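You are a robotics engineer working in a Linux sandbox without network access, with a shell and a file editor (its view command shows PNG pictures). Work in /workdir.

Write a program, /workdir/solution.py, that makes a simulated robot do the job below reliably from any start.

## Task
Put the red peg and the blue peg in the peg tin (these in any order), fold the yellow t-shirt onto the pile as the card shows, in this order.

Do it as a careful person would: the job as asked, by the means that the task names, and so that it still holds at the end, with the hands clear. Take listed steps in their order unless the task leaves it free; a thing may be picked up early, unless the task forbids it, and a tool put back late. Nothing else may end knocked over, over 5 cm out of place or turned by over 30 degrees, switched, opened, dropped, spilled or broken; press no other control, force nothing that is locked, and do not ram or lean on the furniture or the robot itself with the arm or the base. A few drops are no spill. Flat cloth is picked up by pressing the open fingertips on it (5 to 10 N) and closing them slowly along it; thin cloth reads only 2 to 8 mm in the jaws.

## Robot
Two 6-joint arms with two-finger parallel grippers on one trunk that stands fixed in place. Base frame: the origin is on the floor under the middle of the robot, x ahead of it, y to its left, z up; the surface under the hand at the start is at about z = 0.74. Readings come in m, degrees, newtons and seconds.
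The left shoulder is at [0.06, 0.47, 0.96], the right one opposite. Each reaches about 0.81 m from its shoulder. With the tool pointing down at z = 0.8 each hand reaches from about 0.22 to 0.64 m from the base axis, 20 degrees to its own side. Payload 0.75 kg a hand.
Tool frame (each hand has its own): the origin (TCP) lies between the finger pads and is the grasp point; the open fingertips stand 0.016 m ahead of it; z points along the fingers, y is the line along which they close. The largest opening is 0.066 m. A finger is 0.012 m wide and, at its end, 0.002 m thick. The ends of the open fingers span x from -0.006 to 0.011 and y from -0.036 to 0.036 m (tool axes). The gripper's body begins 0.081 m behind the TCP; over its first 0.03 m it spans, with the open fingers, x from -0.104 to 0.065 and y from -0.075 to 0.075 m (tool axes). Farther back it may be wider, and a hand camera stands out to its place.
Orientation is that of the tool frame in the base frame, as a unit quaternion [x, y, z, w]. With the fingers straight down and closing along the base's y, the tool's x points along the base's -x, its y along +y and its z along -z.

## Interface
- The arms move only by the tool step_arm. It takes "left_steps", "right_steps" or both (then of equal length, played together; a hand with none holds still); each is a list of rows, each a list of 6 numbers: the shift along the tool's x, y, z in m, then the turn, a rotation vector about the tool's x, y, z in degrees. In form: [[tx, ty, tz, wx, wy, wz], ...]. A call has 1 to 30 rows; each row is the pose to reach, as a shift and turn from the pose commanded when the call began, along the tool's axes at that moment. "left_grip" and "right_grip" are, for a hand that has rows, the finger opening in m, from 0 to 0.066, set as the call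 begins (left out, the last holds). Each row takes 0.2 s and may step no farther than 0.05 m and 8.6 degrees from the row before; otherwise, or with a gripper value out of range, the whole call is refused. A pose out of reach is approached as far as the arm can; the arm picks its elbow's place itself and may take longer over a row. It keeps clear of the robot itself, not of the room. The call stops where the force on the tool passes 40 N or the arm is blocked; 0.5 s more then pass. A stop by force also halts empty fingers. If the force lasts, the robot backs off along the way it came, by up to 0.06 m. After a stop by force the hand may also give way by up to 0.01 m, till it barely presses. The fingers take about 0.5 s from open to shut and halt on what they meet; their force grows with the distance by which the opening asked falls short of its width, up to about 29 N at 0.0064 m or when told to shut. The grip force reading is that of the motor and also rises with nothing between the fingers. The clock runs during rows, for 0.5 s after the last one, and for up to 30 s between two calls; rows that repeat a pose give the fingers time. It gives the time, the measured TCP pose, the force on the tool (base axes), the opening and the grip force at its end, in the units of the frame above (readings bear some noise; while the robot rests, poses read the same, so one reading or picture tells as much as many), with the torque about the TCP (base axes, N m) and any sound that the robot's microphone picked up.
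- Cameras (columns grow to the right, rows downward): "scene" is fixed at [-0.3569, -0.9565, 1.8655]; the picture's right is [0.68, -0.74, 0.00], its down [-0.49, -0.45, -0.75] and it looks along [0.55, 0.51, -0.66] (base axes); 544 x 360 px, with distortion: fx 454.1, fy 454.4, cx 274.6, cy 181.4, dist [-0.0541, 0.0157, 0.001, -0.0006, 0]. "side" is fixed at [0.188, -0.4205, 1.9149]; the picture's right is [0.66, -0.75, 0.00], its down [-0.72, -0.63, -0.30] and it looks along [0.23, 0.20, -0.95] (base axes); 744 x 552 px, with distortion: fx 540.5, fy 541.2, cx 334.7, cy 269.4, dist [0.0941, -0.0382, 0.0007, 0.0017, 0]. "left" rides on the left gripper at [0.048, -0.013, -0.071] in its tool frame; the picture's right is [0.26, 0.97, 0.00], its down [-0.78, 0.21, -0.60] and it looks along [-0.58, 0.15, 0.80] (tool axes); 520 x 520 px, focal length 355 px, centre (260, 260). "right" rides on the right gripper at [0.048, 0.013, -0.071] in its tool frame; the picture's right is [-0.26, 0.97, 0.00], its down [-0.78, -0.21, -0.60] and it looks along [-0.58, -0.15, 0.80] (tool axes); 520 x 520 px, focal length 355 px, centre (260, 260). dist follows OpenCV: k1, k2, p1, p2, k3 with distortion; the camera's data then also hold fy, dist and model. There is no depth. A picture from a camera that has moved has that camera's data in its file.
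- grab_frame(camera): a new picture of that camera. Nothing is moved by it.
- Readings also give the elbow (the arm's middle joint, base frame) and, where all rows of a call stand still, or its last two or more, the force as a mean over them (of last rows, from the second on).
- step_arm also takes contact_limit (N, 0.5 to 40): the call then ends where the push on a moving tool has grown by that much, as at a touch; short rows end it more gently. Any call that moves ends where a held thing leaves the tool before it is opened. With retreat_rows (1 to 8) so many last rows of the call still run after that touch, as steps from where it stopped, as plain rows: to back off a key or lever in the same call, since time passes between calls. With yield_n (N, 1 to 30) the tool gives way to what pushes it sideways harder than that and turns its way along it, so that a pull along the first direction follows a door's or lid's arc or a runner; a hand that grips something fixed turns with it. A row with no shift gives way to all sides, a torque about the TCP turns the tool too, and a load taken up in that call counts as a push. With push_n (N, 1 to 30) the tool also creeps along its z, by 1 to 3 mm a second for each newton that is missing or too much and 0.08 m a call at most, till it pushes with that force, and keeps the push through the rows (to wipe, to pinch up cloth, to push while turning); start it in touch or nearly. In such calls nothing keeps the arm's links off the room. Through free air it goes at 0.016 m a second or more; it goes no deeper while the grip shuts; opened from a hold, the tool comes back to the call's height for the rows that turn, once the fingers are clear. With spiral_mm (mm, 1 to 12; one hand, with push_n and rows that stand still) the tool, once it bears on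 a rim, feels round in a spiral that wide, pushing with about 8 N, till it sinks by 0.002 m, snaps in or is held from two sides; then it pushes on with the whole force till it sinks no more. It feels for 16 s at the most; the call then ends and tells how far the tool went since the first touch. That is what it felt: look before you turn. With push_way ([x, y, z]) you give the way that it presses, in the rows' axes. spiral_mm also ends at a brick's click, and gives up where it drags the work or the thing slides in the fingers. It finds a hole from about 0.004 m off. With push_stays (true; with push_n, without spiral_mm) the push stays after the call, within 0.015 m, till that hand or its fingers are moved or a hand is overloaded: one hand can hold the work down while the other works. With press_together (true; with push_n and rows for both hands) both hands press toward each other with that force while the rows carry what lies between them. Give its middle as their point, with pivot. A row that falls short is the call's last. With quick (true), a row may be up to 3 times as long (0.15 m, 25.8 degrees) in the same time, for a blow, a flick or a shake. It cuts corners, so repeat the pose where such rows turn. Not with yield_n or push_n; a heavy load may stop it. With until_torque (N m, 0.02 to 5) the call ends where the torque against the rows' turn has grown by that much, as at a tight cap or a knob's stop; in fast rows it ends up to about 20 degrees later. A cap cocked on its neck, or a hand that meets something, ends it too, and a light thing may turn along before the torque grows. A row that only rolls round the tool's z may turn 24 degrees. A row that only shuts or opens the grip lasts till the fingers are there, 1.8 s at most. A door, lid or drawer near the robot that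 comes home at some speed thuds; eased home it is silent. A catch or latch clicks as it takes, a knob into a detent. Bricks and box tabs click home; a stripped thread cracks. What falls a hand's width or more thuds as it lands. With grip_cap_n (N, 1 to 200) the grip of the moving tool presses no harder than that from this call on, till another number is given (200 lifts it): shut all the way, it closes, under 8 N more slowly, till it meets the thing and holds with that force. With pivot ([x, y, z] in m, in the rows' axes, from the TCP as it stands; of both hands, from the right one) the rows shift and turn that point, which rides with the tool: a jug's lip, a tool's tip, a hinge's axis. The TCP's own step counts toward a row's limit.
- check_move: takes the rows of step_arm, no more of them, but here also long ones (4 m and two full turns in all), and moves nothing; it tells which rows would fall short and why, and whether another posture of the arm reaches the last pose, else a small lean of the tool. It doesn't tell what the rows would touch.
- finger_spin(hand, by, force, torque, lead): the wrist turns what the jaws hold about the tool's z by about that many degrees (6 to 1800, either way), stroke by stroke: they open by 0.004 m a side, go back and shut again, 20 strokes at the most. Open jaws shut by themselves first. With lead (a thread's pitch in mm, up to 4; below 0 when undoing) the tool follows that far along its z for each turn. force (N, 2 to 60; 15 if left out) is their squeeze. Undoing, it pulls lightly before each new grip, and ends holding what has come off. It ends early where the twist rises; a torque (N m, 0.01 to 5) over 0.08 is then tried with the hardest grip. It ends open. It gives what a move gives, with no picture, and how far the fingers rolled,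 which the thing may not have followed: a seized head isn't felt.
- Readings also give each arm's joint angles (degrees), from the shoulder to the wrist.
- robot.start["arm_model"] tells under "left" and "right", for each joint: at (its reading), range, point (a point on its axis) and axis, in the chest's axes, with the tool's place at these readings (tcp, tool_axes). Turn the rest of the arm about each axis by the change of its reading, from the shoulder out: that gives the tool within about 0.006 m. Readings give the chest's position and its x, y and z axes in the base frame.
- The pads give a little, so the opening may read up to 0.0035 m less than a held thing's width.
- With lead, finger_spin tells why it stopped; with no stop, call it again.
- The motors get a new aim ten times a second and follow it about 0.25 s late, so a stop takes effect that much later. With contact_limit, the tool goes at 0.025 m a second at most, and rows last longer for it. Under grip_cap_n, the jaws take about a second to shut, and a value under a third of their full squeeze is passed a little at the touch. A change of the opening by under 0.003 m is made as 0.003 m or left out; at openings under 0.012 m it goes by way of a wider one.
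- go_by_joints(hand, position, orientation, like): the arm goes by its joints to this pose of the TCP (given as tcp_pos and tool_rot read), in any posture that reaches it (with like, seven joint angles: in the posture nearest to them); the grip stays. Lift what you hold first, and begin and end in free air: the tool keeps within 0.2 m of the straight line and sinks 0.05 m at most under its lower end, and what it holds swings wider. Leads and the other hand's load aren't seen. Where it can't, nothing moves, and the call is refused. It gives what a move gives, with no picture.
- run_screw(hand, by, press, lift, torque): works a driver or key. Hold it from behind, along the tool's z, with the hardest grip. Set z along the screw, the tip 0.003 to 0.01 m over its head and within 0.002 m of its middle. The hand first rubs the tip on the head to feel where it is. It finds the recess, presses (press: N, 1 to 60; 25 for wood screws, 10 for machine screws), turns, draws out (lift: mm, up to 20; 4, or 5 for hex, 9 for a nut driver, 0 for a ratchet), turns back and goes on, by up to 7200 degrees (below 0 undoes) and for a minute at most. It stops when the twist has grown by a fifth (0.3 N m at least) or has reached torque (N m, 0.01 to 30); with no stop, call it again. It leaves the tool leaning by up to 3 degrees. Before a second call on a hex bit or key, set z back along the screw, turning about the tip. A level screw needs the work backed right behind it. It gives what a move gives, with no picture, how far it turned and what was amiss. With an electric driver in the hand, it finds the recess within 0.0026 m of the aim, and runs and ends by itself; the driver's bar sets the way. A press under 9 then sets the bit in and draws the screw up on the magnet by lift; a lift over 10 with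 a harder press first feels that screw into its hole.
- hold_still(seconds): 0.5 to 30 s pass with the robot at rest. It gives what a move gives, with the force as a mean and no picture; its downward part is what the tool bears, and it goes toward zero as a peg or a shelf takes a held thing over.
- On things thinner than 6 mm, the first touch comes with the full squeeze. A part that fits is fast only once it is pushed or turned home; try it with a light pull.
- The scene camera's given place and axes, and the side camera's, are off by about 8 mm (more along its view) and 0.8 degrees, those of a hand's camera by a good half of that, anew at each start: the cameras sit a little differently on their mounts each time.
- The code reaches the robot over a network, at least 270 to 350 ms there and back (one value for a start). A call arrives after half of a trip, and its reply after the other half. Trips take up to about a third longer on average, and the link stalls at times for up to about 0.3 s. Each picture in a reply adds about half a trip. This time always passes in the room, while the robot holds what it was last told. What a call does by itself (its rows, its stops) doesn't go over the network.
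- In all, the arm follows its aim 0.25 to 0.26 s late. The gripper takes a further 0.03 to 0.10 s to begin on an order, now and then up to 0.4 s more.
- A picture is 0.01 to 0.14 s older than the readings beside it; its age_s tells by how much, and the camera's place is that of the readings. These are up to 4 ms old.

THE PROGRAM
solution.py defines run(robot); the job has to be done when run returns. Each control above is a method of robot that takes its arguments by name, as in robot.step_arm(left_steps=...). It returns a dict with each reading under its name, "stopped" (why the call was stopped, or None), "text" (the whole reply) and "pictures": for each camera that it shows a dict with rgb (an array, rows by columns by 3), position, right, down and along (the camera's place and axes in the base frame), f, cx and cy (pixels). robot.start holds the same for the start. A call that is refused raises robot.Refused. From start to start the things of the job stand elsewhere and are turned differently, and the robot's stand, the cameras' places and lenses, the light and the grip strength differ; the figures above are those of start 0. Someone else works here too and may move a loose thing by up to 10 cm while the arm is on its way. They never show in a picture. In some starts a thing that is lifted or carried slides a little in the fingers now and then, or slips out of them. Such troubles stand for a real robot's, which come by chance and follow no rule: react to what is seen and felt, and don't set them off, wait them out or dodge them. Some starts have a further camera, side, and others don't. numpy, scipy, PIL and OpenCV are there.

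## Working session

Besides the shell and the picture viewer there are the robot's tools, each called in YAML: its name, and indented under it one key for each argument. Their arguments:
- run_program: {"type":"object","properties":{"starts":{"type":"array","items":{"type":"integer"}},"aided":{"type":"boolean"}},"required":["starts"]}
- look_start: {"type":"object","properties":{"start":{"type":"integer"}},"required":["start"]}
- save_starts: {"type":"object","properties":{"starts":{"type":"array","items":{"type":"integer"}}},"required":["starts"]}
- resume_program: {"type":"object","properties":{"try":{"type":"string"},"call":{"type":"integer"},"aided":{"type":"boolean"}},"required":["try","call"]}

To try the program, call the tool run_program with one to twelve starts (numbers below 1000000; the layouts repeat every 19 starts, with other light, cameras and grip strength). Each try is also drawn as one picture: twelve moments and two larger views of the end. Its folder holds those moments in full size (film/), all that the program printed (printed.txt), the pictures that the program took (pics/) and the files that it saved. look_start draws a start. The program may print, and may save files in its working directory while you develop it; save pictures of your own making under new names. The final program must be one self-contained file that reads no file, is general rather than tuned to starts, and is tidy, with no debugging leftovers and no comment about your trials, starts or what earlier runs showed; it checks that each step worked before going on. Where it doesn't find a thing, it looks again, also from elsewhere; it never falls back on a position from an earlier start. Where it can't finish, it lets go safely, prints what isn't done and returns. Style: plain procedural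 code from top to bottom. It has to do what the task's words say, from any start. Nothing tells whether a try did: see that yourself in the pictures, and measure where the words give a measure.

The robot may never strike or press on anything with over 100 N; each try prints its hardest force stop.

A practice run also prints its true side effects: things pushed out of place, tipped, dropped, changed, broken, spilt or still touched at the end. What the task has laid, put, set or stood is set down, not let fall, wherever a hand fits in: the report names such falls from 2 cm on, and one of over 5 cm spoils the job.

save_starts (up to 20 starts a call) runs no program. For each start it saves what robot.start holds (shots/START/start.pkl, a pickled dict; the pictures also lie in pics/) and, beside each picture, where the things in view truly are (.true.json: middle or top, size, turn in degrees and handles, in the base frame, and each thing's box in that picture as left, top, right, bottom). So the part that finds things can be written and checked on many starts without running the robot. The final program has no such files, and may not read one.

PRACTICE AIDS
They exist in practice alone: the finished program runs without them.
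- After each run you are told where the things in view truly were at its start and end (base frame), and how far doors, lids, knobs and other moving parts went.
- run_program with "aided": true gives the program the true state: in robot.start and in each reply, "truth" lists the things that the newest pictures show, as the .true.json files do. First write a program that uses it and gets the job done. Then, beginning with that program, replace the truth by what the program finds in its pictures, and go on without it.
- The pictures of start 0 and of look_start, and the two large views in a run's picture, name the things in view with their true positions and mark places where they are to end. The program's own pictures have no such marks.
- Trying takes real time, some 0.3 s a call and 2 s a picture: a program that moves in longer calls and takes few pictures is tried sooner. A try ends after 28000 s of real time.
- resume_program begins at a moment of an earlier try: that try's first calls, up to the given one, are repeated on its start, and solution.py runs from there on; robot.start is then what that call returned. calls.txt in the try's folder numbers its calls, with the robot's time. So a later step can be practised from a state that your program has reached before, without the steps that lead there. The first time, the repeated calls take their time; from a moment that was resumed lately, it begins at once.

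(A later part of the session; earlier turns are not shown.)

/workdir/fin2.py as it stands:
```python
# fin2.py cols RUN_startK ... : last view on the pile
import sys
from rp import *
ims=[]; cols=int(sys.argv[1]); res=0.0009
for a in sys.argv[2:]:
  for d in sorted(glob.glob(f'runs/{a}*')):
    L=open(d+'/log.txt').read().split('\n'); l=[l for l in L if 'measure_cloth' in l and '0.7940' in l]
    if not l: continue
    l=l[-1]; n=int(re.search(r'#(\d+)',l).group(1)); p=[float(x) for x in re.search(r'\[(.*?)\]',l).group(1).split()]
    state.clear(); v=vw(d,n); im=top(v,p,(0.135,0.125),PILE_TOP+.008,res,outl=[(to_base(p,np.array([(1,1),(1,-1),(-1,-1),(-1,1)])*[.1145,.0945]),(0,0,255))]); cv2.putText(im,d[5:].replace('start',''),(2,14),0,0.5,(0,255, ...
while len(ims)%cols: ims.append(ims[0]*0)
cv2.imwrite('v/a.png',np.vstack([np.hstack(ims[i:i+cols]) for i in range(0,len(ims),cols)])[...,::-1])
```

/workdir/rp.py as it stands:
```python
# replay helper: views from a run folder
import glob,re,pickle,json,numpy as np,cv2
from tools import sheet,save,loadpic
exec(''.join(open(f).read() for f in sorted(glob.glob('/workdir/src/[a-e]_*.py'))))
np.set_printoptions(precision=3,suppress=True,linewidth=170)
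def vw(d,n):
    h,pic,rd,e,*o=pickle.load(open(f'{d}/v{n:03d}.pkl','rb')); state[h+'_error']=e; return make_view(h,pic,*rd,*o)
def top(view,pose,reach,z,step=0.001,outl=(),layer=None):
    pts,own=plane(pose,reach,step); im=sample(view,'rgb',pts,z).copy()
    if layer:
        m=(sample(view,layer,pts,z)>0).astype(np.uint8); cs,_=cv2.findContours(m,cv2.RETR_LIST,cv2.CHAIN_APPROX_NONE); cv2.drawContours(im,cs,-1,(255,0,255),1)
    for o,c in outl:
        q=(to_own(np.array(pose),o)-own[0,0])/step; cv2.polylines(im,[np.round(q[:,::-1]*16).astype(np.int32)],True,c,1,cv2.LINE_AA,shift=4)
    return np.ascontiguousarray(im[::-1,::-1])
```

run_program:
  starts: [1292,1293,1294,1295,1296,1297,1298,1299,1300,1301,1309,1310]
  aided: true

```text
start 1292: the program ran to its end; ended at 382 s after 251 calls; force stops 0; side effects: none; picture: runs/045_start1292/film.png
truly, at the start (base frame, m): red peg middle [0.324, 0.203, 0.748], turned -159.0 degrees; wash tin top [0.395, 0.07, 0.744], turned -90.0 degrees; blue peg middle [0.28, 0.014, 0.748], turned 105.0 degrees; yellow t-shirt middle [0.431, -0.28, 0.742], its own corners (two of the hem, then the upper outer ends) [[0.209, -0.458, 0.742], [0.191, -0.126, 0.742], [0.533, -0.022, 0.743], [0.559, -0.526, 0.743]], the middle of its top edge [0.634, -0.269, 0.742], 100% lying open; peg tin middle [0.395, 0.07, 0.757], turned -90.0 degrees
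truly, at the end (base frame, m): red peg middle [0.409, 0.071, 0.752], turned -89.0 degrees; wash tin top [0.385, 0.073, 0.744], turned -89.0 degrees; blue peg middle [0.371, 0.076, 0.752], turned 89.0 degrees; yellow t-shirt middle [0.336, -0.701, 0.796], its own corners (two of the hem, then the upper outer ends) [[0.399, -0.746, 0.789], [0.407, -0.739, 0.794], [0.404, -0.674, 0.795], [0.365, -0.758, 0.8]], the middle of its top edge [0.452, -0.722, 0.783], 27% lying open; folded blue t-shirt middle [0.344, -0.709, 0.771], turned -105.0 degrees; folded green t-shirt middle [0.354, -0.709, 0.75], turned -108.0 degrees
Done.

start 1293: the program ran to its end; ended at 381 s after 241 calls; force stops 0; side effects: none; picture: runs/045_start1293/film.png
truly, at the start (base frame, m): red peg middle [0.322, 0.293, 0.748], turned -81.0 degrees; wash tin top [0.445, 0.22, 0.744], turned -90.0 degrees; blue peg middle [0.41, 0.106, 0.748], turned 21.0 degrees; yellow t-shirt middle [0.481, -0.13, 0.742], its own corners (two of the hem, then the upper outer ends) [[0.259, -0.308, 0.742], [0.241, 0.024, 0.742], [0.583, 0.128, 0.743], [0.609, -0.376, 0.743]], the middle of its top edge [0.684, -0.119, 0.742], 100% lying open; peg tin middle [0.445, 0.22, 0.757], turned -90.0 degrees
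truly, at the end (base frame, m): red peg middle [0.421, 0.221, 0.752], turned -89.0 degrees; wash tin top [0.443, 0.221, 0.744], turned -90.0 degrees; blue peg middle [0.453, 0.221, 0.752], turned 89.0 degrees; yellow t-shirt middle [0.383, -0.504, 0.796], its own corners (two of the hem, then the upper outer ends) [[0.454, -0.528, 0.79], [0.46, -0.519, 0.796], [0.437, -0.455, 0.793], [0.421, -0.56, 0.799]], the middle of its top edge [0.501, -0.516, 0.792], 26% lying open; folded blue t-shirt middle [0.393, -0.515, 0.771], turned -94.0 degrees; folded green t-shirt middle [0.402, -0.515, 0.75], turned -97.0 degrees; peg tin middle [0.443, 0.221, 0.757], turned -90.0 degrees
Done.

start 1294: the program ran to its end; ended at 389 s after 230 calls; force stops 0; side effects: none; picture: runs/045_start1294/film.png
truly, at the start (base frame, m): red peg middle [0.291, 0.068, 0.748], turned -33.0 degrees; wash tin top [0.445, 0.12, 0.744], turned -90.0 degrees; blue peg middle [0.454, 0.281, 0.748], turned 5.0 degrees; yellow t-shirt middle [0.481, -0.23, 0.742], its own corners (two of the hem, then the upper outer ends) [[0.259, -0.408, 0.742], [0.241, -0.076, 0.742], [0.583, 0.028, 0.743], [0.609, -0.476, 0.743]], the middle of its top edge [0.684, -0.219, 0.742], 100% lying open; peg tin middle [0.445, 0.12, 0.757], turned -90.0 degrees
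truly, at the end (base frame, m): red peg middle [0.423, 0.126, 0.752], turned -89.0 degrees; wash tin top [0.442, 0.121, 0.744], turned -90.0 degrees; blue peg middle [0.452, 0.117, 0.752], turned 91.0 degrees; yellow t-shirt middle [0.375, -0.63, 0.795], its own corners (two of the hem, then the upper outer ends) [[0.466, -0.597, 0.786], [0.448, -0.668, 0.786], [0.437, -0.592, 0.791], [0.405, -0.693, 0.798]], the middle of its top edge [0.494, -0.647, 0.783], 28% lying open; folded blue t-shirt middle [0.379, -0.637, 0.771], turned -93.0 degrees; folded green t-shirt middle [0.389, -0.637, 0.75], turned -96.0 degrees; peg tin middle [0.442, 0.121, 0.757], turned -90.0 degrees
Done.

start 1295: the program ran to its end; ended at 350 s after 221 calls; force stops 0; side effects: none; picture: runs/045_start1295/film.png
truly, at the start (base frame, m): red peg middle [0.315, -0.003, 0.748], turned -79.0 degrees; wash tin top [0.495, 0.07, 0.744], turned -90.0 degrees; blue peg middle [0.382, 0.029, 0.748], turned -129.0 degrees; yellow t-shirt middle [0.531, -0.279, 0.742], its own corners (two of the hem, then the upper outer ends) [[0.309, -0.458, 0.742], [0.291, -0.125, 0.742], [0.633, -0.021, 0.743], [0.659, -0.525, 0.743]], the middle of its top edge [0.734, -0.269, 0.742], 100% lying open; peg tin middle [0.495, 0.07, 0.757], turned -90.0 degrees
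truly, at the end (base frame, m): red peg middle [0.502, 0.072, 0.752], turned -89.0 degrees; wash tin top [0.48, 0.072, 0.744], turned -89.0 degrees; blue peg middle [0.472, 0.078, 0.752], turned -91.0 degrees; yellow t-shirt middle [0.513, -0.672, 0.795], its own corners (two of the hem, then the upper outer ends) [[0.589, -0.651, 0.79], [0.585, -0.638, 0.793], [0.538, -0.601, 0.791], [0.577, -0.702, 0.799]], the middle of its top edge [0.614, -0.607, 0.781], 27% lying open; folded blue t-shirt middle [0.517, -0.669, 0.771], turned -63.0 degrees; folded green t-shirt middle [0.524, -0.664, 0.75], turned -66.0 degrees; folding card middle [0.865, -0.545, 0.873], turned -93.0 degrees
Done.

start 1296: the program ran to its end; ended at 394 s after 250 calls; force stops 0; side effects: none; picture: runs/045_start1296/film.png
truly, at the start (base frame, m): red peg middle [0.369, 0.033, 0.748], turned -163.0 degrees; wash tin top [0.418, 0.176, 0.744], turned -157.0 degrees; blue peg middle [0.268, 0.248, 0.748], turned 170.0 degrees; yellow t-shirt middle [0.481, -0.229, 0.742], its own corners (two of the hem, then the upper outer ends) [[0.259, -0.408, 0.742], [0.241, -0.075, 0.742], [0.583, 0.029, 0.743], [0.609, -0.476, 0.743]], the middle of its top edge [0.684, -0.219, 0.742], 100% lying open; peg tin middle [0.418, 0.176, 0.757], turned -157.0 degrees
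truly, at the end (base frame, m): red peg middle [0.411, 0.19, 0.752], turned -155.0 degrees; wash tin top [0.419, 0.173, 0.744], turned -157.0 degrees; blue peg middle [0.427, 0.163, 0.752], turned -155.0 degrees; yellow t-shirt middle [0.435, -0.622, 0.794], its own corners (two of the hem, then the upper outer ends) [[0.528, -0.565, 0.787], [0.51, -0.646, 0.789], [0.495, -0.574, 0.791], [0.474, -0.686, 0.799]], the middle of its top edge [0.556, -0.639, 0.783], 28% lying open; folded blue t-shirt middle [0.451, -0.643, 0.771], turned -99.0 degrees; folded green t-shirt middle [0.461, -0.645, 0.75], turned -101.0 degrees; peg tin middle [0.419, 0.173, 0.757], turned -157.0 degrees
Not done: the folded t-shirt does not lie square on the pile.

start 1297: the program ran to its end; ended at 383 s after 247 calls; force stops 1, the hardest at 44 N; side effects: none; picture: runs/045_start1297/film.png
truly, at the start (base frame, m): red peg middle [0.276, 0.146, 0.748], turned -151.0 degrees; wash tin top [0.395, 0.02, 0.744], turned -90.0 degrees; blue peg middle [0.255, -0.077, 0.748], turned 26.0 degrees; yellow t-shirt middle [0.431, -0.33, 0.742], its own corners (two of the hem, then the upper outer ends) [[0.209, -0.508, 0.742], [0.191, -0.176, 0.742], [0.533, -0.072, 0.743], [0.559, -0.576, 0.743]], the middle of its top edge [0.634, -0.319, 0.742], 100% lying open; peg tin middle [0.395, 0.02, 0.757], turned -90.0 degrees; folding card middle [0.789, -0.509, 0.873], turned -85.0 degrees
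truly, at the end (base frame, m): red peg middle [0.409, 0.018, 0.752], turned -90.0 degrees; wash tin top [0.39, 0.022, 0.744], turned -91.0 degrees; blue peg middle [0.377, 0.02, 0.752], turned 87.0 degrees; yellow t-shirt middle [0.375, -0.793, 0.799], its own corners (two of the hem, then the upper outer ends) [[0.425, -0.746, 0.79], [0.417, -0.735, 0.796], [0.39, -0.69, 0.811], [0.433, -0.773, 0.799]], the middle of its top edge [0.475, -0.754, 0.785], 22% lying open; folded blue t-shirt middle [0.367, -0.737, 0.771], turned -72.0 degrees; folded green t-shirt middle [0.376, -0.726, 0.75], turned -75.0 degrees
Not done: the folded t-shirt does not lie square on the pile.

start 1298: the program ran to its end; ended at 354 s after 223 calls; force stops 0; side effects: none; picture: runs/045_start1298/film.png
truly, at the start (base frame, m): red peg middle [0.369, 0.118, 0.748], turned -80.0 degrees; wash tin top [0.455, 0.08, 0.744], turned 83.0 degrees; blue peg middle [0.317, 0.175, 0.748], turned -79.0 degrees; yellow t-shirt middle [0.531, -0.279, 0.742], its own corners (two of the hem, then the upper outer ends) [[0.309, -0.458, 0.742], [0.291, -0.125, 0.742], [0.633, -0.021, 0.743], [0.659, -0.525, 0.743]], the middle of its top edge [0.734, -0.269, 0.742], 100% lying open; peg tin middle [0.455, 0.08, 0.757], turned 83.0 degrees
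truly, at the end (base frame, m): red peg middle [0.432, 0.086, 0.752], turned -93.0 degrees; wash tin top [0.453, 0.081, 0.744], turned 83.0 degrees; blue peg middle [0.464, 0.082, 0.752], turned -96.0 degrees; yellow t-shirt middle [0.531, -0.685, 0.795], its own corners (two of the hem, then the upper outer ends) [[0.599, -0.691, 0.789], [0.6, -0.691, 0.793], [0.583, -0.619, 0.784], [0.593, -0.727, 0.8]], the middle of its top edge [0.656, -0.66, 0.783], 29% lying open; folded blue t-shirt middle [0.545, -0.689, 0.771], turned -85.0 degrees; folded green t-shirt middle [0.557, -0.681, 0.75], turned -88.0 degrees
Done.

start 1299: the program ran to its end; ended at 361 s after 234 calls; force stops 0; side effects: none; picture: runs/045_start1299/film.png
truly, at the start (base frame, m): red peg middle [0.352, 0.227, 0.748], turned -32.0 degrees; wash tin top [0.445, 0.12, 0.744], turned -90.0 degrees; blue peg middle [0.298, 0.072, 0.748], turned -154.0 degrees; yellow t-shirt middle [0.481, -0.23, 0.742], its own corners (two of the hem, then the upper outer ends) [[0.259, -0.408, 0.742], [0.241, -0.076, 0.742], [0.583, 0.028, 0.743], [0.609, -0.476, 0.743]], the middle of its top edge [0.684, -0.219, 0.742], 100% lying open; peg tin middle [0.445, 0.12, 0.757], turned -90.0 degrees
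truly, at the end (base frame, m): red peg middle [0.419, 0.126, 0.752], turned -90.0 degrees; wash tin top [0.443, 0.121, 0.744], turned -90.0 degrees; blue peg middle [0.452, 0.12, 0.752], turned -89.0 degrees; yellow t-shirt middle [0.436, -0.648, 0.796], its own corners (two of the hem, then the upper outer ends) [[0.511, -0.589, 0.787], [0.511, -0.64, 0.788], [0.471, -0.582, 0.791], [0.494, -0.688, 0.803]], the middle of its top edge [0.526, -0.597, 0.783], 26% lying open; folded blue t-shirt middle [0.446, -0.647, 0.771], turned -76.0 degrees; folded green t-shirt middle [0.456, -0.634, 0.75], turned -78.0 degrees; peg tin middle [0.443, 0.121, 0.757], turned -90.0 degrees
Done.

start 1300: the program ran to its end; ended at 355 s after 233 calls; force stops 0; side effects: none; picture: runs/045_start1300/film.png
truly, at the start (base frame, m): red peg middle [0.464, 0.157, 0.748], turned 82.0 degrees; wash tin top [0.352, 0.241, 0.744], turned -9.0 degrees; blue peg middle [0.302, 0.011, 0.748], turned -4.0 degrees; yellow t-shirt middle [0.481, -0.23, 0.742], its own corners (two of the hem, then the upper outer ends) [[0.259, -0.408, 0.742], [0.241, -0.076, 0.742], [0.583, 0.028, 0.743], [0.609, -0.476, 0.743]], the middle of its top edge [0.684, -0.219, 0.742], 100% lying open; peg tin middle [0.352, 0.241, 0.757], turned -9.0 degrees
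truly, at the end (base frame, m): red peg middle [0.355, 0.249, 0.752], turned 170.0 degrees; wash tin top [0.351, 0.237, 0.744], turned -9.0 degrees; blue peg middle [0.352, 0.22, 0.752], turned -10.0 degrees; yellow t-shirt middle [0.396, -0.59, 0.795], its own corners (two of the hem, then the upper outer ends) [[0.498, -0.606, 0.788], [0.452, -0.642, 0.791], [0.461, -0.558, 0.804], [0.432, -0.643, 0.801]], the middle of its top edge [0.504, -0.641, 0.783], 29% lying open; folded blue t-shirt middle [0.397, -0.605, 0.771], turned -116.0 degrees; folded green t-shirt middle [0.406, -0.601, 0.75], turned -119.0 degrees; peg tin middle [0.351, 0.237, 0.757], turned -9.0 degrees
Done.

start 1301: the program ran to its end; ended at 371 s after 235 calls; force stops 0; side effects: none; picture: runs/045_start1301/film.png
truly, at the start (base frame, m): red peg middle [0.388, 0.013, 0.748], turned 99.0 degrees; wash tin top [0.495, 0.02, 0.744], turned -90.0 degrees; blue peg middle [0.402, 0.18, 0.748], turned -90.0 degrees; yellow t-shirt middle [0.531, -0.329, 0.742], its own corners (two of the hem, then the upper outer ends) [[0.309, -0.508, 0.742], [0.291, -0.175, 0.742], [0.633, -0.071, 0.743], [0.659, -0.575, 0.743]], the middle of its top edge [0.734, -0.319, 0.742], 100% lying open; peg tin middle [0.495, 0.02, 0.757], turned -90.0 degrees
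truly, at the end (base frame, m): red peg middle [0.467, 0.026, 0.752], turned 90.0 degrees; wash tin top [0.491, 0.022, 0.744], turned -91.0 degrees; blue peg middle [0.507, 0.024, 0.752], turned -92.0 degrees; yellow t-shirt middle [0.504, -0.735, 0.793], its own corners (two of the hem, then the upper outer ends) [[0.597, -0.656, 0.787], [0.58, -0.754, 0.789], [0.563, -0.679, 0.788], [0.555, -0.795, 0.798]], the middle of its top edge [0.623, -0.745, 0.783], 28% lying open; folded blue t-shirt middle [0.524, -0.752, 0.771], turned -87.0 degrees; folded green t-shirt middle [0.535, -0.746, 0.75], turned -90.0 degrees
Not done: the folded t-shirt does not lie square on the pile.

start 1309: the program ran to its end; ended at 347 s after 223 calls; force stops 0; side effects: none; picture: runs/045_start1309/film.png
truly, at the start (base frame, m): red peg middle [0.328, 0.06, 0.748], turned -82.0 degrees; wash tin top [0.495, 0.12, 0.744], turned -90.0 degrees; blue peg middle [0.392, 0.129, 0.748], turned 123.0 degrees; yellow t-shirt middle [0.531, -0.229, 0.742], its own corners (two of the hem, then the upper outer ends) [[0.309, -0.408, 0.742], [0.291, -0.075, 0.742], [0.633, 0.029, 0.743], [0.659, -0.475, 0.743]], the middle of its top edge [0.734, -0.219, 0.742], 100% lying open; peg tin middle [0.495, 0.12, 0.757], turned -90.0 degrees
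truly, at the end (base frame, m): red peg middle [0.513, 0.124, 0.752], turned -88.0 degrees; wash tin top [0.492, 0.122, 0.744], turned -90.0 degrees; blue peg middle [0.478, 0.124, 0.752], turned 91.0 degrees; yellow t-shirt middle [0.451, -0.613, 0.795], its own corners (two of the hem, then the upper outer ends) [[0.539, -0.617, 0.788], [0.547, -0.622, 0.791], [0.498, -0.563, 0.797], [0.506, -0.648, 0.798]], the middle of its top edge [0.56, -0.574, 0.784], 27% lying open; folded blue t-shirt middle [0.455, -0.606, 0.771], turned -76.0 degrees; folded green t-shirt middle [0.465, -0.594, 0.75], turned -78.0 degrees
Done.

start 1310: the program ran to its end; ended at 45 s after 29 calls; force stops 0; side effects: none; picture: runs/045_start1310/film.png
truly, at the start (base frame, m): red peg middle [0.46, 0.207, 0.748], turned 180.0 degrees; wash tin top [0.545, 0.07, 0.744], turned -90.0 degrees; blue peg middle [0.437, 0.078, 0.748], turned 42.0 degrees; yellow t-shirt middle [0.581, -0.279, 0.742], its own corners (two of the hem, then the upper outer ends) [[0.359, -0.458, 0.742], [0.341, -0.125, 0.742], [0.683, -0.021, 0.743], [0.709, -0.525, 0.743]], the middle of its top edge [0.784, -0.269, 0.742], 100% lying open; peg tin middle [0.545, 0.07, 0.757], turned -90.0 degrees
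truly, at the end (base frame, m): red peg middle [0.46, 0.207, 0.748], turned 180.0 degrees; wash tin top [0.545, 0.07, 0.744], turned -90.0 degrees; blue peg middle [0.437, 0.078, 0.748], turned 42.0 degrees; yellow t-shirt middle [0.581, -0.279, 0.742], its own corners (two of the hem, then the upper outer ends) [[0.359, -0.458, 0.742], [0.341, -0.125, 0.742], [0.683, -0.021, 0.743], [0.709, -0.525, 0.743]], the middle of its top edge [0.784, -0.269, 0.742], 100% lying open; folded blue t-shirt middle [0.509, -0.669, 0.771], turned -61.0 degrees; folded green t-shirt middle [0.515, -0.665, 0.75], turned -64.0 degrees
Not done: the tin lacks the red and the blue peg, and the t-shirt is not folded.
```

```bash
cd /workdir && for d in runs/045_*; do echo $d; grep -E "TRUTH|FINAL|ERR right|draw_back" $d/log.txt | tail -n 12 | cut -c1-170; done; python3 fin2.py 4 045
```

```text
runs/045_start1292
ERR right [ 2.1429 -0.2772  0.2415]
ERR right [ 1.7921 -0.4784  1.0337]
TRUTH table c [-27 437] z 0.742 top 0.748 corners [[-299, 524], [-195, 208], [160, 232], [5, 713]] neck [166 500]
TRUTH table c [-27 269] z 0.754 top 0.786 corners [[-116, 188], [74, 182], [112, 334], [-123, 336]] neck [ 99 279]
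FINAL [3. 4.] -2.0 [209. 189.] 0.816
TRUTH laid c [-8  7] z 0.796 top 0.828 corners [[-108, -62], [95, -75], [94, 105], [-96, 93]] neck [106  16]
TRUTH comb0.076 c [-9  7] z 0.796 top 0.824 corners [[-107, -63], [94, -76], [94, 105], [-99, 91]] neck [108  15]
TRUTH comb0.076 c [-9  7] z 0.796 top 0.824 corners [[-107, -63], [94, -76], [94, 105], [-99, 91]] neck [108  15]
TRUTH comb0.070 c [-9  6] z 0.796 top 0.821 corners [[-108, -64], [100, -71], [94, 105], [-102, 89]] neck [108  15]
TRUTH comb0.070 c [-10   6] z 0.796 top 0.821 corners [[-108, -64], [93, -78], [93, 105], [-102, 89]] neck [108  15]
FINAL [2. 2.] -1.0 [212. 187.] 0.815
runs/045_start1293
ERR right [-1.7487  5.2328 -1.8134]
ERR right [-1.6633  4.9106 -2.1013]
TRUTH table c [ 61 390] z 0.742 top 0.748 corners [[-189, 527], [-148, 197], [206, 154], [145, 655]] neck [263 415]
TRUTH table c [-13 277] z 0.754 top 0.786 corners [[-112, 193], [105, 206], [128, 349], [-107, 354]] neck [116 293]
FINAL [-0. 11.] -2.0 [219. 178.] 0.935
TRUTH laid c [-10  11] z 0.797 top 0.823 corners [[-105, -64], [106, -62], [100, 97], [-105, 95]] neck [107  12]
TRUTH comb0.076 c [-11  11] z 0.796 top 0.818 corners [[-110, -66], [106, -62], [100, 97], [-105, 94]] neck [107  12]
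TRUTH comb0.076 c [-11  11] z 0.796 top 0.819 corners [[-110, -66], [106, -62], [102, 96], [-105, 95]] neck [108   9]
TRUTH comb0.070 c [-11  11] z 0.796 top 0.819 corners [[-111, -66], [106, -63], [101, 96], [-105, 94]] neck [108   9]
TRUTH comb0.070 c [-11  10] z 0.796 top 0.818 corners [[-111, -66], [105, -65], [103, 89], [-104, 94]] neck [108   7]
FINAL [1. 9.] -3.5 [222. 175.] 0.841
runs/045_start1294
ERR right [-0.8595 -1.6171  0.5649]
ERR right [-0.8155 -1.528   0.678 ]
TRUTH table c [ 81 412] z 0.742 top 0.748 corners [[-167, 553], [-132, 222], [221, 173], [169, 675]] neck [283 433]
TRUTH table c [-17 265] z 0.753 top 0.787 corners [[-118, 187], [127, 214], [128, 324], [-117, 346]] neck [114 269]
FINAL [6. 2.] -8.5 [221. 184.] 0.835
TRUTH laid c [-4  7] z 0.795 top 0.825 corners [[-112, -56], [124, -53], [125, 77], [-91, 96]] neck [113  -1]
TRUTH comb0.076 c [-4  7] z 0.795 top 0.824 corners [[-112, -56], [124, -53], [125, 77], [-91, 96]] neck [113  -1]
TRUTH comb0.076 c [-4  7] z 0.795 top 0.824 corners [[-112, -56], [124, -57], [124, 77], [-91, 96]] neck [115  -3]
TRUTH comb0.070 c [-4  7] z 0.795 top 0.82 corners [[-114, -57], [109, -69], [124, 76], [-91, 95]] neck [115  -3]
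TRUTH comb0.070 c [-4  7] z 0.795 top 0.82 corners [[-114, -57], [109, -71], [124, 76], [-92, 95]] neck [115  -4]
FINAL [7. 2.] -8.5 [223. 184.] 0.837
runs/045_start1295
ERR right [2.6688 1.0599 0.3379]
ERR right [2.4658 0.9042 0.2627]
TRUTH table c [190 341] z 0.742 top 0.748 corners [[46, 587], [-90, 282], [192, 64], [398, 525]] neck [375 258]
TRUTH table c [ -4 258] z 0.753 top 0.779 corners [[-113, 327], [-103, 173], [138, 206], [116, 342]] neck [124 262]
FINAL [3. 4.] -2.0 [216. 181.] 0.903
TRUTH laid c [-4  2] z 0.796 top 0.826 corners [[-100, 84], [-106, -67], [113, -67], [107, 98]] neck [114  18]
TRUTH comb0.076 c [-4  2] z 0.796 top 0.822 corners [[-101, 83], [-108, -69], [113, -67], [106, 98]] neck [113  19]
TRUTH comb0.076 c [-4  2] z 0.796 top 0.822 corners [[-101, 83], [-108, -69], [113, -67], [106, 98]] neck [114  18]
TRUTH comb0.070 c [-5  0] z 0.796 top 0.819 corners [[-104, 81], [-108, -72], [112, -68], [105, 97]] neck [114  18]
TRUTH comb0.070 c [-5 -1] z 0.795 top 0.819 corners [[-102, 81], [-110, -72], [111, -75], [102, 96]] neck [115  11]
FINAL [ 3. -1.] -1.5 [218. 176.] 0.927
runs/045_start1296
ERR right [ 0.0331 -3.0139  1.0369]
TRUTH table c [-26 412] z 0.742 top 0.748 corners [[-285, 532], [-221, 204], [135, 186], [39, 682]] neck [174 451]
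TRUTH table c [-17 268] z 0.753 top 0.781 corners [[-116, 194], [95, 185], [129, 327], [-121, 342]] neck [114 273]
FINAL [ 4. 15.] -9.0 [220. 179.] 0.936
TRUTH laid c [-6 15] z 0.796 top 0.827 corners [[-110, -51], [88, -85], [115, 90], [-91, 102]] neck [112  10]
TRUTH comb0.076 c [-7 15] z 0.795 top 0.822 corners [[-113, -53], [87, -86], [115, 90], [-92, 101]] neck [112  10]
TRUTH comb0.076 c [-7 15] z 0.795 top 0.822 corners [[-113, -53], [87, -86], [115, 90], [-92, 101]] neck [112  10]
TRUTH comb0.070 c [-7 12] z 0.795 top 0.821 corners [[-116, -59], [85, -90], [117, 84], [-86, 103]] neck [114   3]
TRUTH comb0.070 c [-7 11] z 0.795 top 0.82 corners [[-116, -59], [85, -90], [118, 83], [-86, 103]] neck [114   3]
FINAL [ 4. 13.] -8.0 [225. 178.] 0.842
390.6 #241 draw_back([  0.457  -0.632 -15.798],0.2249,[ 0.451 -0.644 -7.798]) -> None
FINAL [-4. 18.] -5.0 [228. 178.] 0.834
runs/045_start1297
ERR right [3.3038 0.0074 0.4778]
TRUTH table c [187 367] z 0.742 top 0.748 corners [[6, 588], [-80, 267], [232, 94], [363, 581]] neck [383 315]
TRUTH table c [  5 258] z 0.754 top 0.787 corners [[-89, 334], [-83, 172], [120, 179], [150, 322]] neck [137 267]
FINAL [3. 9.] 1.5 [215. 187.] 0.817
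TRUTH laid c [-7 11] z 0.795 top 0.828 corners [[-105, 90], [-107, -67], [107, -64], [96, 115]] neck [114  19]
TRUTH comb0.076 c [-7 10] z 0.795 top 0.824 corners [[-107, 88], [-107, -68], [107, -65], [95, 115]] neck [114  19]
TRUTH comb0.076 c [-7 10] z 0.795 top 0.824 corners [[-107, 88], [-107, -68], [107, -65], [95, 115]] neck [114  19]
TRUTH comb0.070 c [-14 -29] z 0.799 top 0.847 corners [[-101, 35], [-90, -117], [118, -78], [57, 59]] neck [101   1]
TRUTH comb0.070 c [-10 -56] z 0.799 top 0.855 corners [[-57, 41], [-99, -109], [105, -105], [57, 37]] neck [ 97 -50]
FINAL [ -2. -40.] 9.0 [205. 164.] 0.751
380.8 #238 draw_back([ 0.372 -0.778 29.005],0.2054,[ 0.36  -0.74  20.005]) -> None
FINAL [ -1. -40.] 8.0 [205. 164.] 0.75
runs/045_start1298
ERR right [0.2263 1.7789 1.0128]
ERR right [0.23   1.8683 1.1042]
TRUTH table c [ 22 409] z 0.742 top 0.748 corners [[-204, 583], [-215, 250], [128, 152], [146, 657]] neck [225 401]
TRUTH table c [-21 270] z 0.752 top 0.777 corners [[-130, 340], [-120, 188], [98, 188], [107, 353]] neck [114 276]
FINAL [-2.  5.] 2.5 [228. 181.] 0.927
TRUTH laid c [-13   6] z 0.795 top 0.831 corners [[-113, 86], [-114, -63], [100, -79], [101, 109]] neck [113  19]
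TRUTH comb0.076 c [-14   6] z 0.795 top 0.825 corners [[-113, 85], [-117, -65], [100, -79], [101, 109]] neck [113  19]
TRUTH comb0.076 c [-14   6] z 0.795 top 0.825 corners [[-113, 85], [-117, -65], [100, -79], [101, 109]] neck [113  19]
TRUTH comb0.070 c [-14   5] z 0.795 top 0.823 corners [[-113, 85], [-121, -63], [100, -79], [101, 109]] neck [113  19]
TRUTH comb0.070 c [-14   5] z 0.795 top 0.823 corners [[-113, 85], [-121, -63], [100, -79], [101, 109]] neck [113  19]
FINAL [-2.  5.] 2.5 [229. 180.] 0.926
runs/045_start1299
ERR right [ 0.3481  1.1555 -2.2891]
ERR right [ 0.1024  1.0177 -2.4595]
TRUTH table c [135 396] z 0.742 top 0.748 corners [[-61, 604], [-124, 277], [200, 126], [296, 622]] neck [334 358]
TRUTH table c [-27 269] z 0.754 top 0.785 corners [[-124, 339], [-124, 186], [120, 222], [120, 332]] neck [106 277]
FINAL [-1.  3.] -2.5 [215. 174.] 0.936
TRUTH laid c [-9  3] z 0.797 top 0.839 corners [[-107, 86], [-90, -72], [94, -78], [101, 93]] neck [90 31]
TRUTH comb0.076 c [-10   2] z 0.797 top 0.829 corners [[-110, 83], [-98, -74], [94, -78], [101, 92]] neck [90 31]
TRUTH comb0.076 c [-10   2] z 0.797 top 0.829 corners [[-110, 83], [-98, -74], [94, -78], [101, 91]] neck [90 31]
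TRUTH comb0.070 c [-10   1] z 0.797 top 0.825 corners [[-112, 80], [-99, -76], [94, -79], [102, 88]] neck [90 30]
TRUTH comb0.070 c [-10   1] z 0.796 top 0.825 corners [[-112, 80], [-100, -77], [93, -81], [103, 86]] neck [90 29]
FINAL [-1. -0.] -1.5 [220. 173.] 0.841
runs/045_start1300
ERR right [1.7027 1.4129 1.8458]
ERR right [1.8369 1.5159 1.6006]
TRUTH table c [-89 374] z 0.742 top 0.748 corners [[-372, 407], [-210, 117], [134, 209], [-110, 650]] neck [ 89 473]
TRUTH table c [-20 264] z 0.754 top 0.781 corners [[-119, 183], [98, 190], [122, 324], [-118, 340]] neck [109 269]
FINAL [3. 8.] -1.5 [217. 193.] 0.809
TRUTH laid c [-7 14] z 0.796 top 0.828 corners [[-106, -61], [106, -56], [93, 103], [-105, 94]] neck [112  18]
TRUTH comb0.076 c [-7 13] z 0.795 top 0.823 corners [[-107, -64], [107, -57], [93, 103], [-104, 93]] neck [112  18]
TRUTH comb0.076 c [-7 13] z 0.795 top 0.823 corners [[-107, -64], [107, -60], [93, 103], [-105, 94]] neck [112  17]
TRUTH comb0.070 c [-7 13] z 0.795 top 0.82 corners [[-108, -65], [107, -60], [93, 103], [-104, 93]] neck [112  17]
TRUTH comb0.070 c [-7 13] z 0.795 top 0.82 corners [[-108, -65], [108, -63], [94, 103], [-104, 93]] neck [112  15]
FINAL [2. 8.] -1.5 [217. 191.] 0.916
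runs/045_start1301
ERR right [-0.9754 -0.7916  5.2065]
TRUTH table c [ 29 422] z 0.742 top 0.748 corners [[-202, 588], [-202, 255], [144, 170], [144, 674]] neck [232 421]
TRUTH table c [-21 269] z 0.752 top 0.782 corners [[-121, 349], [-123, 189], [96, 185], [108, 346]] neck [108 274]
FINAL [10.  5.] -10.0 [223. 187.] 0.827
TRUTH laid c [0 5] z 0.794 top 0.819 corners [[-119, -55], [102, -95], [123, 75], [-85, 101]] neck [118 -23]
TRUTH comb0.076 c [0 5] z 0.794 top 0.819 corners [[-119, -55], [102, -95], [123, 75], [-85, 101]] neck [118 -23]
TRUTH comb0.076 c [0 5] z 0.794 top 0.819 corners [[-119, -55], [101, -96], [123, 75], [-85, 102]] neck [118 -23]
TRUTH comb0.070 c [0 5] z 0.794 top 0.819 corners [[-119, -55], [101, -96], [123, 75], [-85, 102]] neck [118 -23]
TRUTH comb0.070 c [0 4] z 0.794 top 0.818 corners [[-120, -55], [100, -105], [123, 70], [-84, 101]] neck [119 -30]
FINAL [10.  4.] -12.0 [223. 190.] 0.822
367.9 #226 draw_back([ 0.533 -0.751 -8.645],0.2231,[ 0.523 -0.756  3.355]) -> None
FINAL [-7. 16.] -6.0 [225. 187.] 0.828
runs/045_start1309
ERR right [-1.9301 -3.0908 -2.7626]
ERR right [-1.3167 -3.5608 -3.0829]
TRUTH table c [165 347] z 0.742 top 0.748 corners [[-31, 555], [-94, 227], [230, 78], [326, 573]] neck [364 308]
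TRUTH table c [ -6 255] z 0.754 top 0.788 corners [[-106, 332], [-105, 181], [126, 194], [134, 306]] neck [118 251]
FINAL [ 2. -5.] -4.0 [215. 195.] 0.81
TRUTH laid c [-6 -6] z 0.795 top 0.817 corners [[-98, 80], [-112, -69], [91, -93], [95, 96]] neck [110   7]
TRUTH comb0.076 c [-6 -6] z 0.795 top 0.817 corners [[-98, 80], [-112, -69], [91, -93], [95, 96]] neck [110   7]
TRUTH comb0.076 c [-6 -6] z 0.795 top 0.817 corners [[-98, 80], [-112, -69], [91, -93], [95, 96]] neck [110   7]
TRUTH comb0.070 c [-6 -6] z 0.795 top 0.817 corners [[-98, 80], [-113, -70], [91, -93], [95, 96]] neck [110   6]
TRUTH comb0.070 c [-6 -6] z 0.795 top 0.817 corners [[-98, 80], [-113, -70], [91, -93], [95, 96]] neck [110   6]
FINAL [ 1. -5.] -3.5 [217. 196.] 0.805
runs/045_start1310
ERR right [-2.9299 -2.8156 -0.6364]
```

View /workdir/v/a.png

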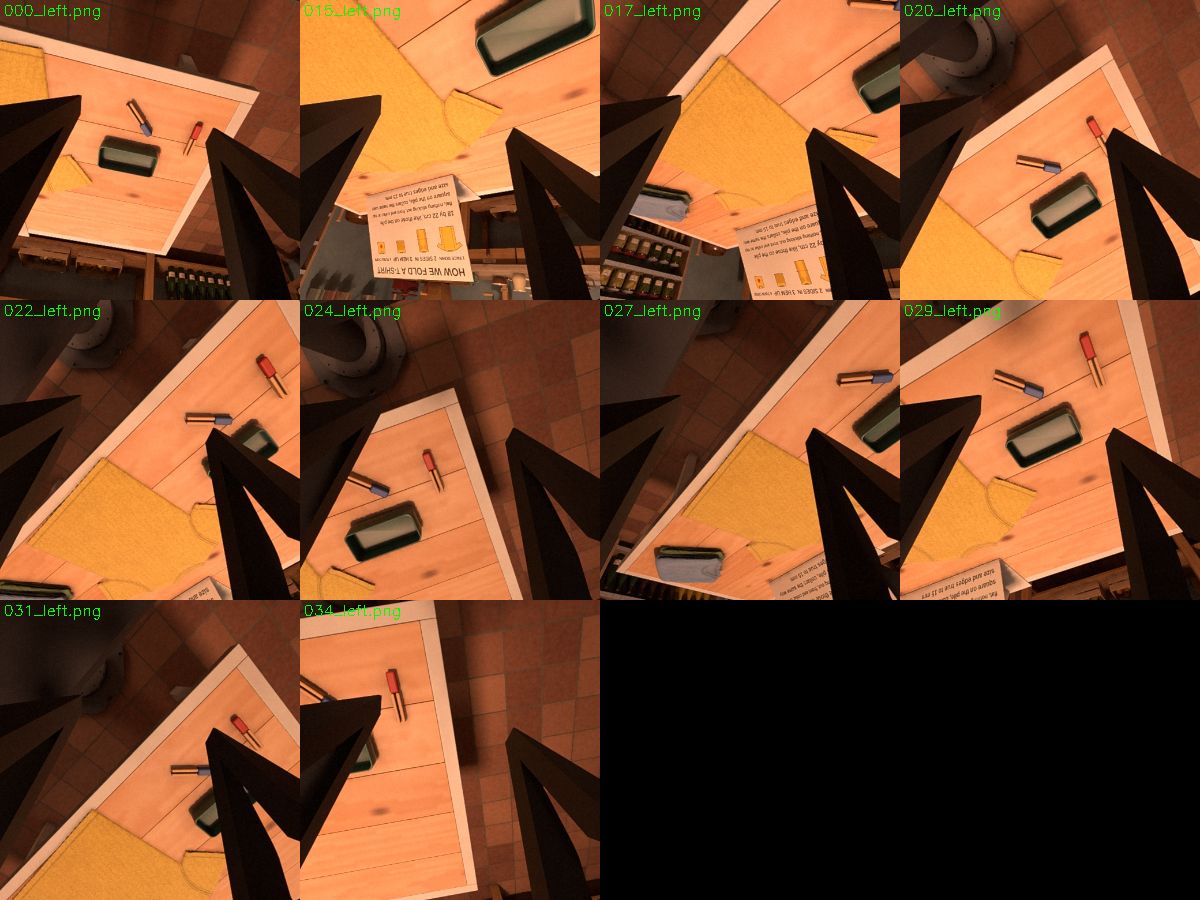

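```bash
cd /workdir && cat runs/045_start1310/log.txt | grep -v "      mv" | cut -c1-200; ls runs/045_start1310/pics; echo; grep -n -B14 -A3 "TRUTH comb0.070" runs/045_start1297/log.txt | cut -c1-170 | head -50
```

```text
4.0 #3 find_shirt(view) -> [ 0.369 -0.334  5.106]
8.3 #5 find_sleeve(view,[ 0.369 -0.334  5.106],-1) -> [ 0.335 -0.307  5.106]
14.3 #9 find_shirt(view) -> [ 0.354 -0.334  4.287]
ERR right [-2.9299 -2.8156 -0.6364]
14.3 #9 calibrate[..] -> [ 0.363 -0.307  4.809]
ERR left [-5.6595  2.9284 -0.3345]
26.6 #16 find_tin(view,(0.4400,0.1200),0.3300) -> None
28.6 #18 find_tin(view,(0.4400,0.1200),0.3300) -> None
31.2 #20 find_tin(view,(0.4400,0.1200),0.3300) -> None
34.0 #22 find_tin(view,(0.4400,0.1200),0.3300) -> None
36.5 #24 find_tin(view,(0.4400,0.1200),0.3300) -> None
38.9 #26 find_tin(view,(0.4400,0.1200),0.3300) -> None
41.7 #28 find_tin(view,(0.4400,0.1200),0.3300) -> None
000_left.json
000_left.png
000_right.json
000_right.png
000_scene.json
000_scene.png
000_side.json
000_side.png
003_right.json
003_right.png
006_right.json
006_right.png
008_right.json
008_right.png
011_right.json
011_right.png
015_left.json
015_left.png
017_left.json
017_left.png
020_left.json
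020_left.png
022_left.json
022_left.png
024_left.json
024_left.png
027_left.json
027_left.png
029_left.json
029_left.png
031_left.json
031_left.png
034_left.json
034_left.png

254-      mv t=345.7 #216 p=[ 0.3873 -0.7092  0.8311] d=[-3  3 -7] F=[-7.2, 4.6, 0.5] gap=0.066  
255-      mv t=347.1 #217 p=[ 0.3975 -0.7418  0.8319] d=[-3  4 -7] F=[-6.6, 6.0, 1.1] gap=0.066  
256-      mv t=348.5 #218 p=[ 0.4123 -0.7797  0.8313] d=[-3  4 -7] F=[-6.2, 6.2, 0.9] gap=0.066  
257-      mv t=349.9 #219 p=[ 0.4268 -0.8218  0.8305] d=[-4  4 -9] F=[-7.5, 7.7, 1.1] gap=0.066  
258-      mv t=351.5 #220 p=[ 0.4337 -0.8363  0.8701] d=[ -2   4 -11] F=[-7.8, 7.6, 0.0] gap=0.066  
259-TRUTH comb0.076 c [-7 10] z 0.795 top 0.824 corners [[-107, 88], [-107, -68], [107, -65], [95, 115]] neck [114  19]
260-      mv t=354.4 #221 p=[ 0.2891 -0.6487  0.8642] d=[-1  0 -7] F=[5.1, -3.9, -2.5] gap=0.066  
261-      mv t=355.8 #222 p=[ 0.2964 -0.6721  0.8498] d=[-4  5 -5] F=[-4.7, 4.8, 0.7] gap=0.066  
262-      mv t=357.2 #223 p=[ 0.31   -0.7046  0.8342] d=[-4  5 -5] F=[-3.9, 4.5, 2.4] gap=0.066  
263-      mv t=358.6 #224 p=[ 0.3214 -0.7329  0.8252] d=[-3  5 -6] F=[-5.0, 5.9, 2.0] gap=0.066  
264-      mv t=360.0 #225 p=[ 0.3326 -0.766   0.8254] d=[-3  5 -6] F=[-5.1, 6.9, 0.9] gap=0.066  
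265-      mv t=361.4 #226 p=[ 0.3463 -0.8032  0.8245] d=[-3  6 -8] F=[-5.0, 6.6, 1.4] gap=0.066  
266-      mv t=363.0 #227 p=[ 0.3617 -0.8472  0.8261] d=[-3  4 -8] F=[-6.0, 7.5, 1.0] gap=0.066  
267-      mv t=364.4 #228 p=[ 0.3669 -0.8579  0.8553] d=[ -3   6 -18] F=[-0.6, 1.9, -4.0] gap=0.066  
268:TRUTH comb0.070 c [-14 -29] z 0.799 top 0.847 corners [[-101, 35], [-90, -117], [118, -78], [57, 59]] neck [101   1]
269-      mv t=367.1 #229 p=[ 0.354  -0.6246  0.8623] d=[-1  0 -9] F=[7.1, -2.9, -2.6] gap=0.066  
270-      mv t=368.5 #230 p=[ 0.3627 -0.6487  0.8512] d=[-4  4 -6] F=[-5.5, 3.6, 1.7] gap=0.066  
271-      mv t=369.9 #231 p=[ 0.376  -0.6811  0.833 ] d=[-4  4 -7] F=[-4.9, 3.3, 1.7] gap=0.066  
272-      mv t=371.3 #232 p=[ 0.3875 -0.7092  0.8262] d=[-3  4 -6] F=[-5.8, 4.5, 1.1] gap=0.066  
273-      mv t=372.7 #233 p=[ 0.3977 -0.7416  0.8252] d=[-4  5 -7] F=[-5.0, 5.5, 1.2] gap=0.066  
274-      mv t=374.1 #234 p=[ 0.4121 -0.7796  0.8254] d=[-3  5 -8] F=[-6.2, 6.4, 1.4] gap=0.066  
275-      mv t=375.7 #235 p=[ 0.4267 -0.8215  0.8248] d=[-4  5 -9] F=[-7.3, 7.9, 1.4] gap=0.066  
276-      mv t=377.1 #236 p=[ 0.4345 -0.8365  0.8634] d=[ -2   5 -12] F=[-7.7, 6.7, -0.9] gap=0.066  
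277:TRUTH comb0.070 c [-10 -56] z 0.799 top 0.855 corners [[-57, 41], [-99, -109], [105, -105], [57, 37]] neck [ 97 -50]
278-      mv t=380.8 #237 p=[ 0.3352 -0.7241  1.0417] d=[  4  -2 -12] F=[8.5, -6.0, 1.2] gap=0.066  
279-FINAL [ -2. -40.] 9.0 [205. 164.] 0.751
280-380.8 #238 measure_cloth(view,0.7940,[ 0.36  -0.74  20.005]) -> ([ 0.372 -0.778 29.005],[0.205 0.164],#)
```

```bash
cd /workdir && python3 - <<'E'
import cv2,glob,numpy as np
f=sorted(glob.glob('runs/045_start1310/pics/*left.png'))
ims=[cv2.putText(cv2.resize(cv2.imread(x),(300,300)),x.split('/')[-1],(3,15),0,0.5,(0,255,0)) for x in f]
while len(ims)%4: ims.append(np.zeros_like(ims[0]))
cv2.imwrite('v/a.png',np.vstack([np.hstack(ims[i:i+4]) for i in range(0,len(ims),4)]))
E
```

```text
(no output)
```

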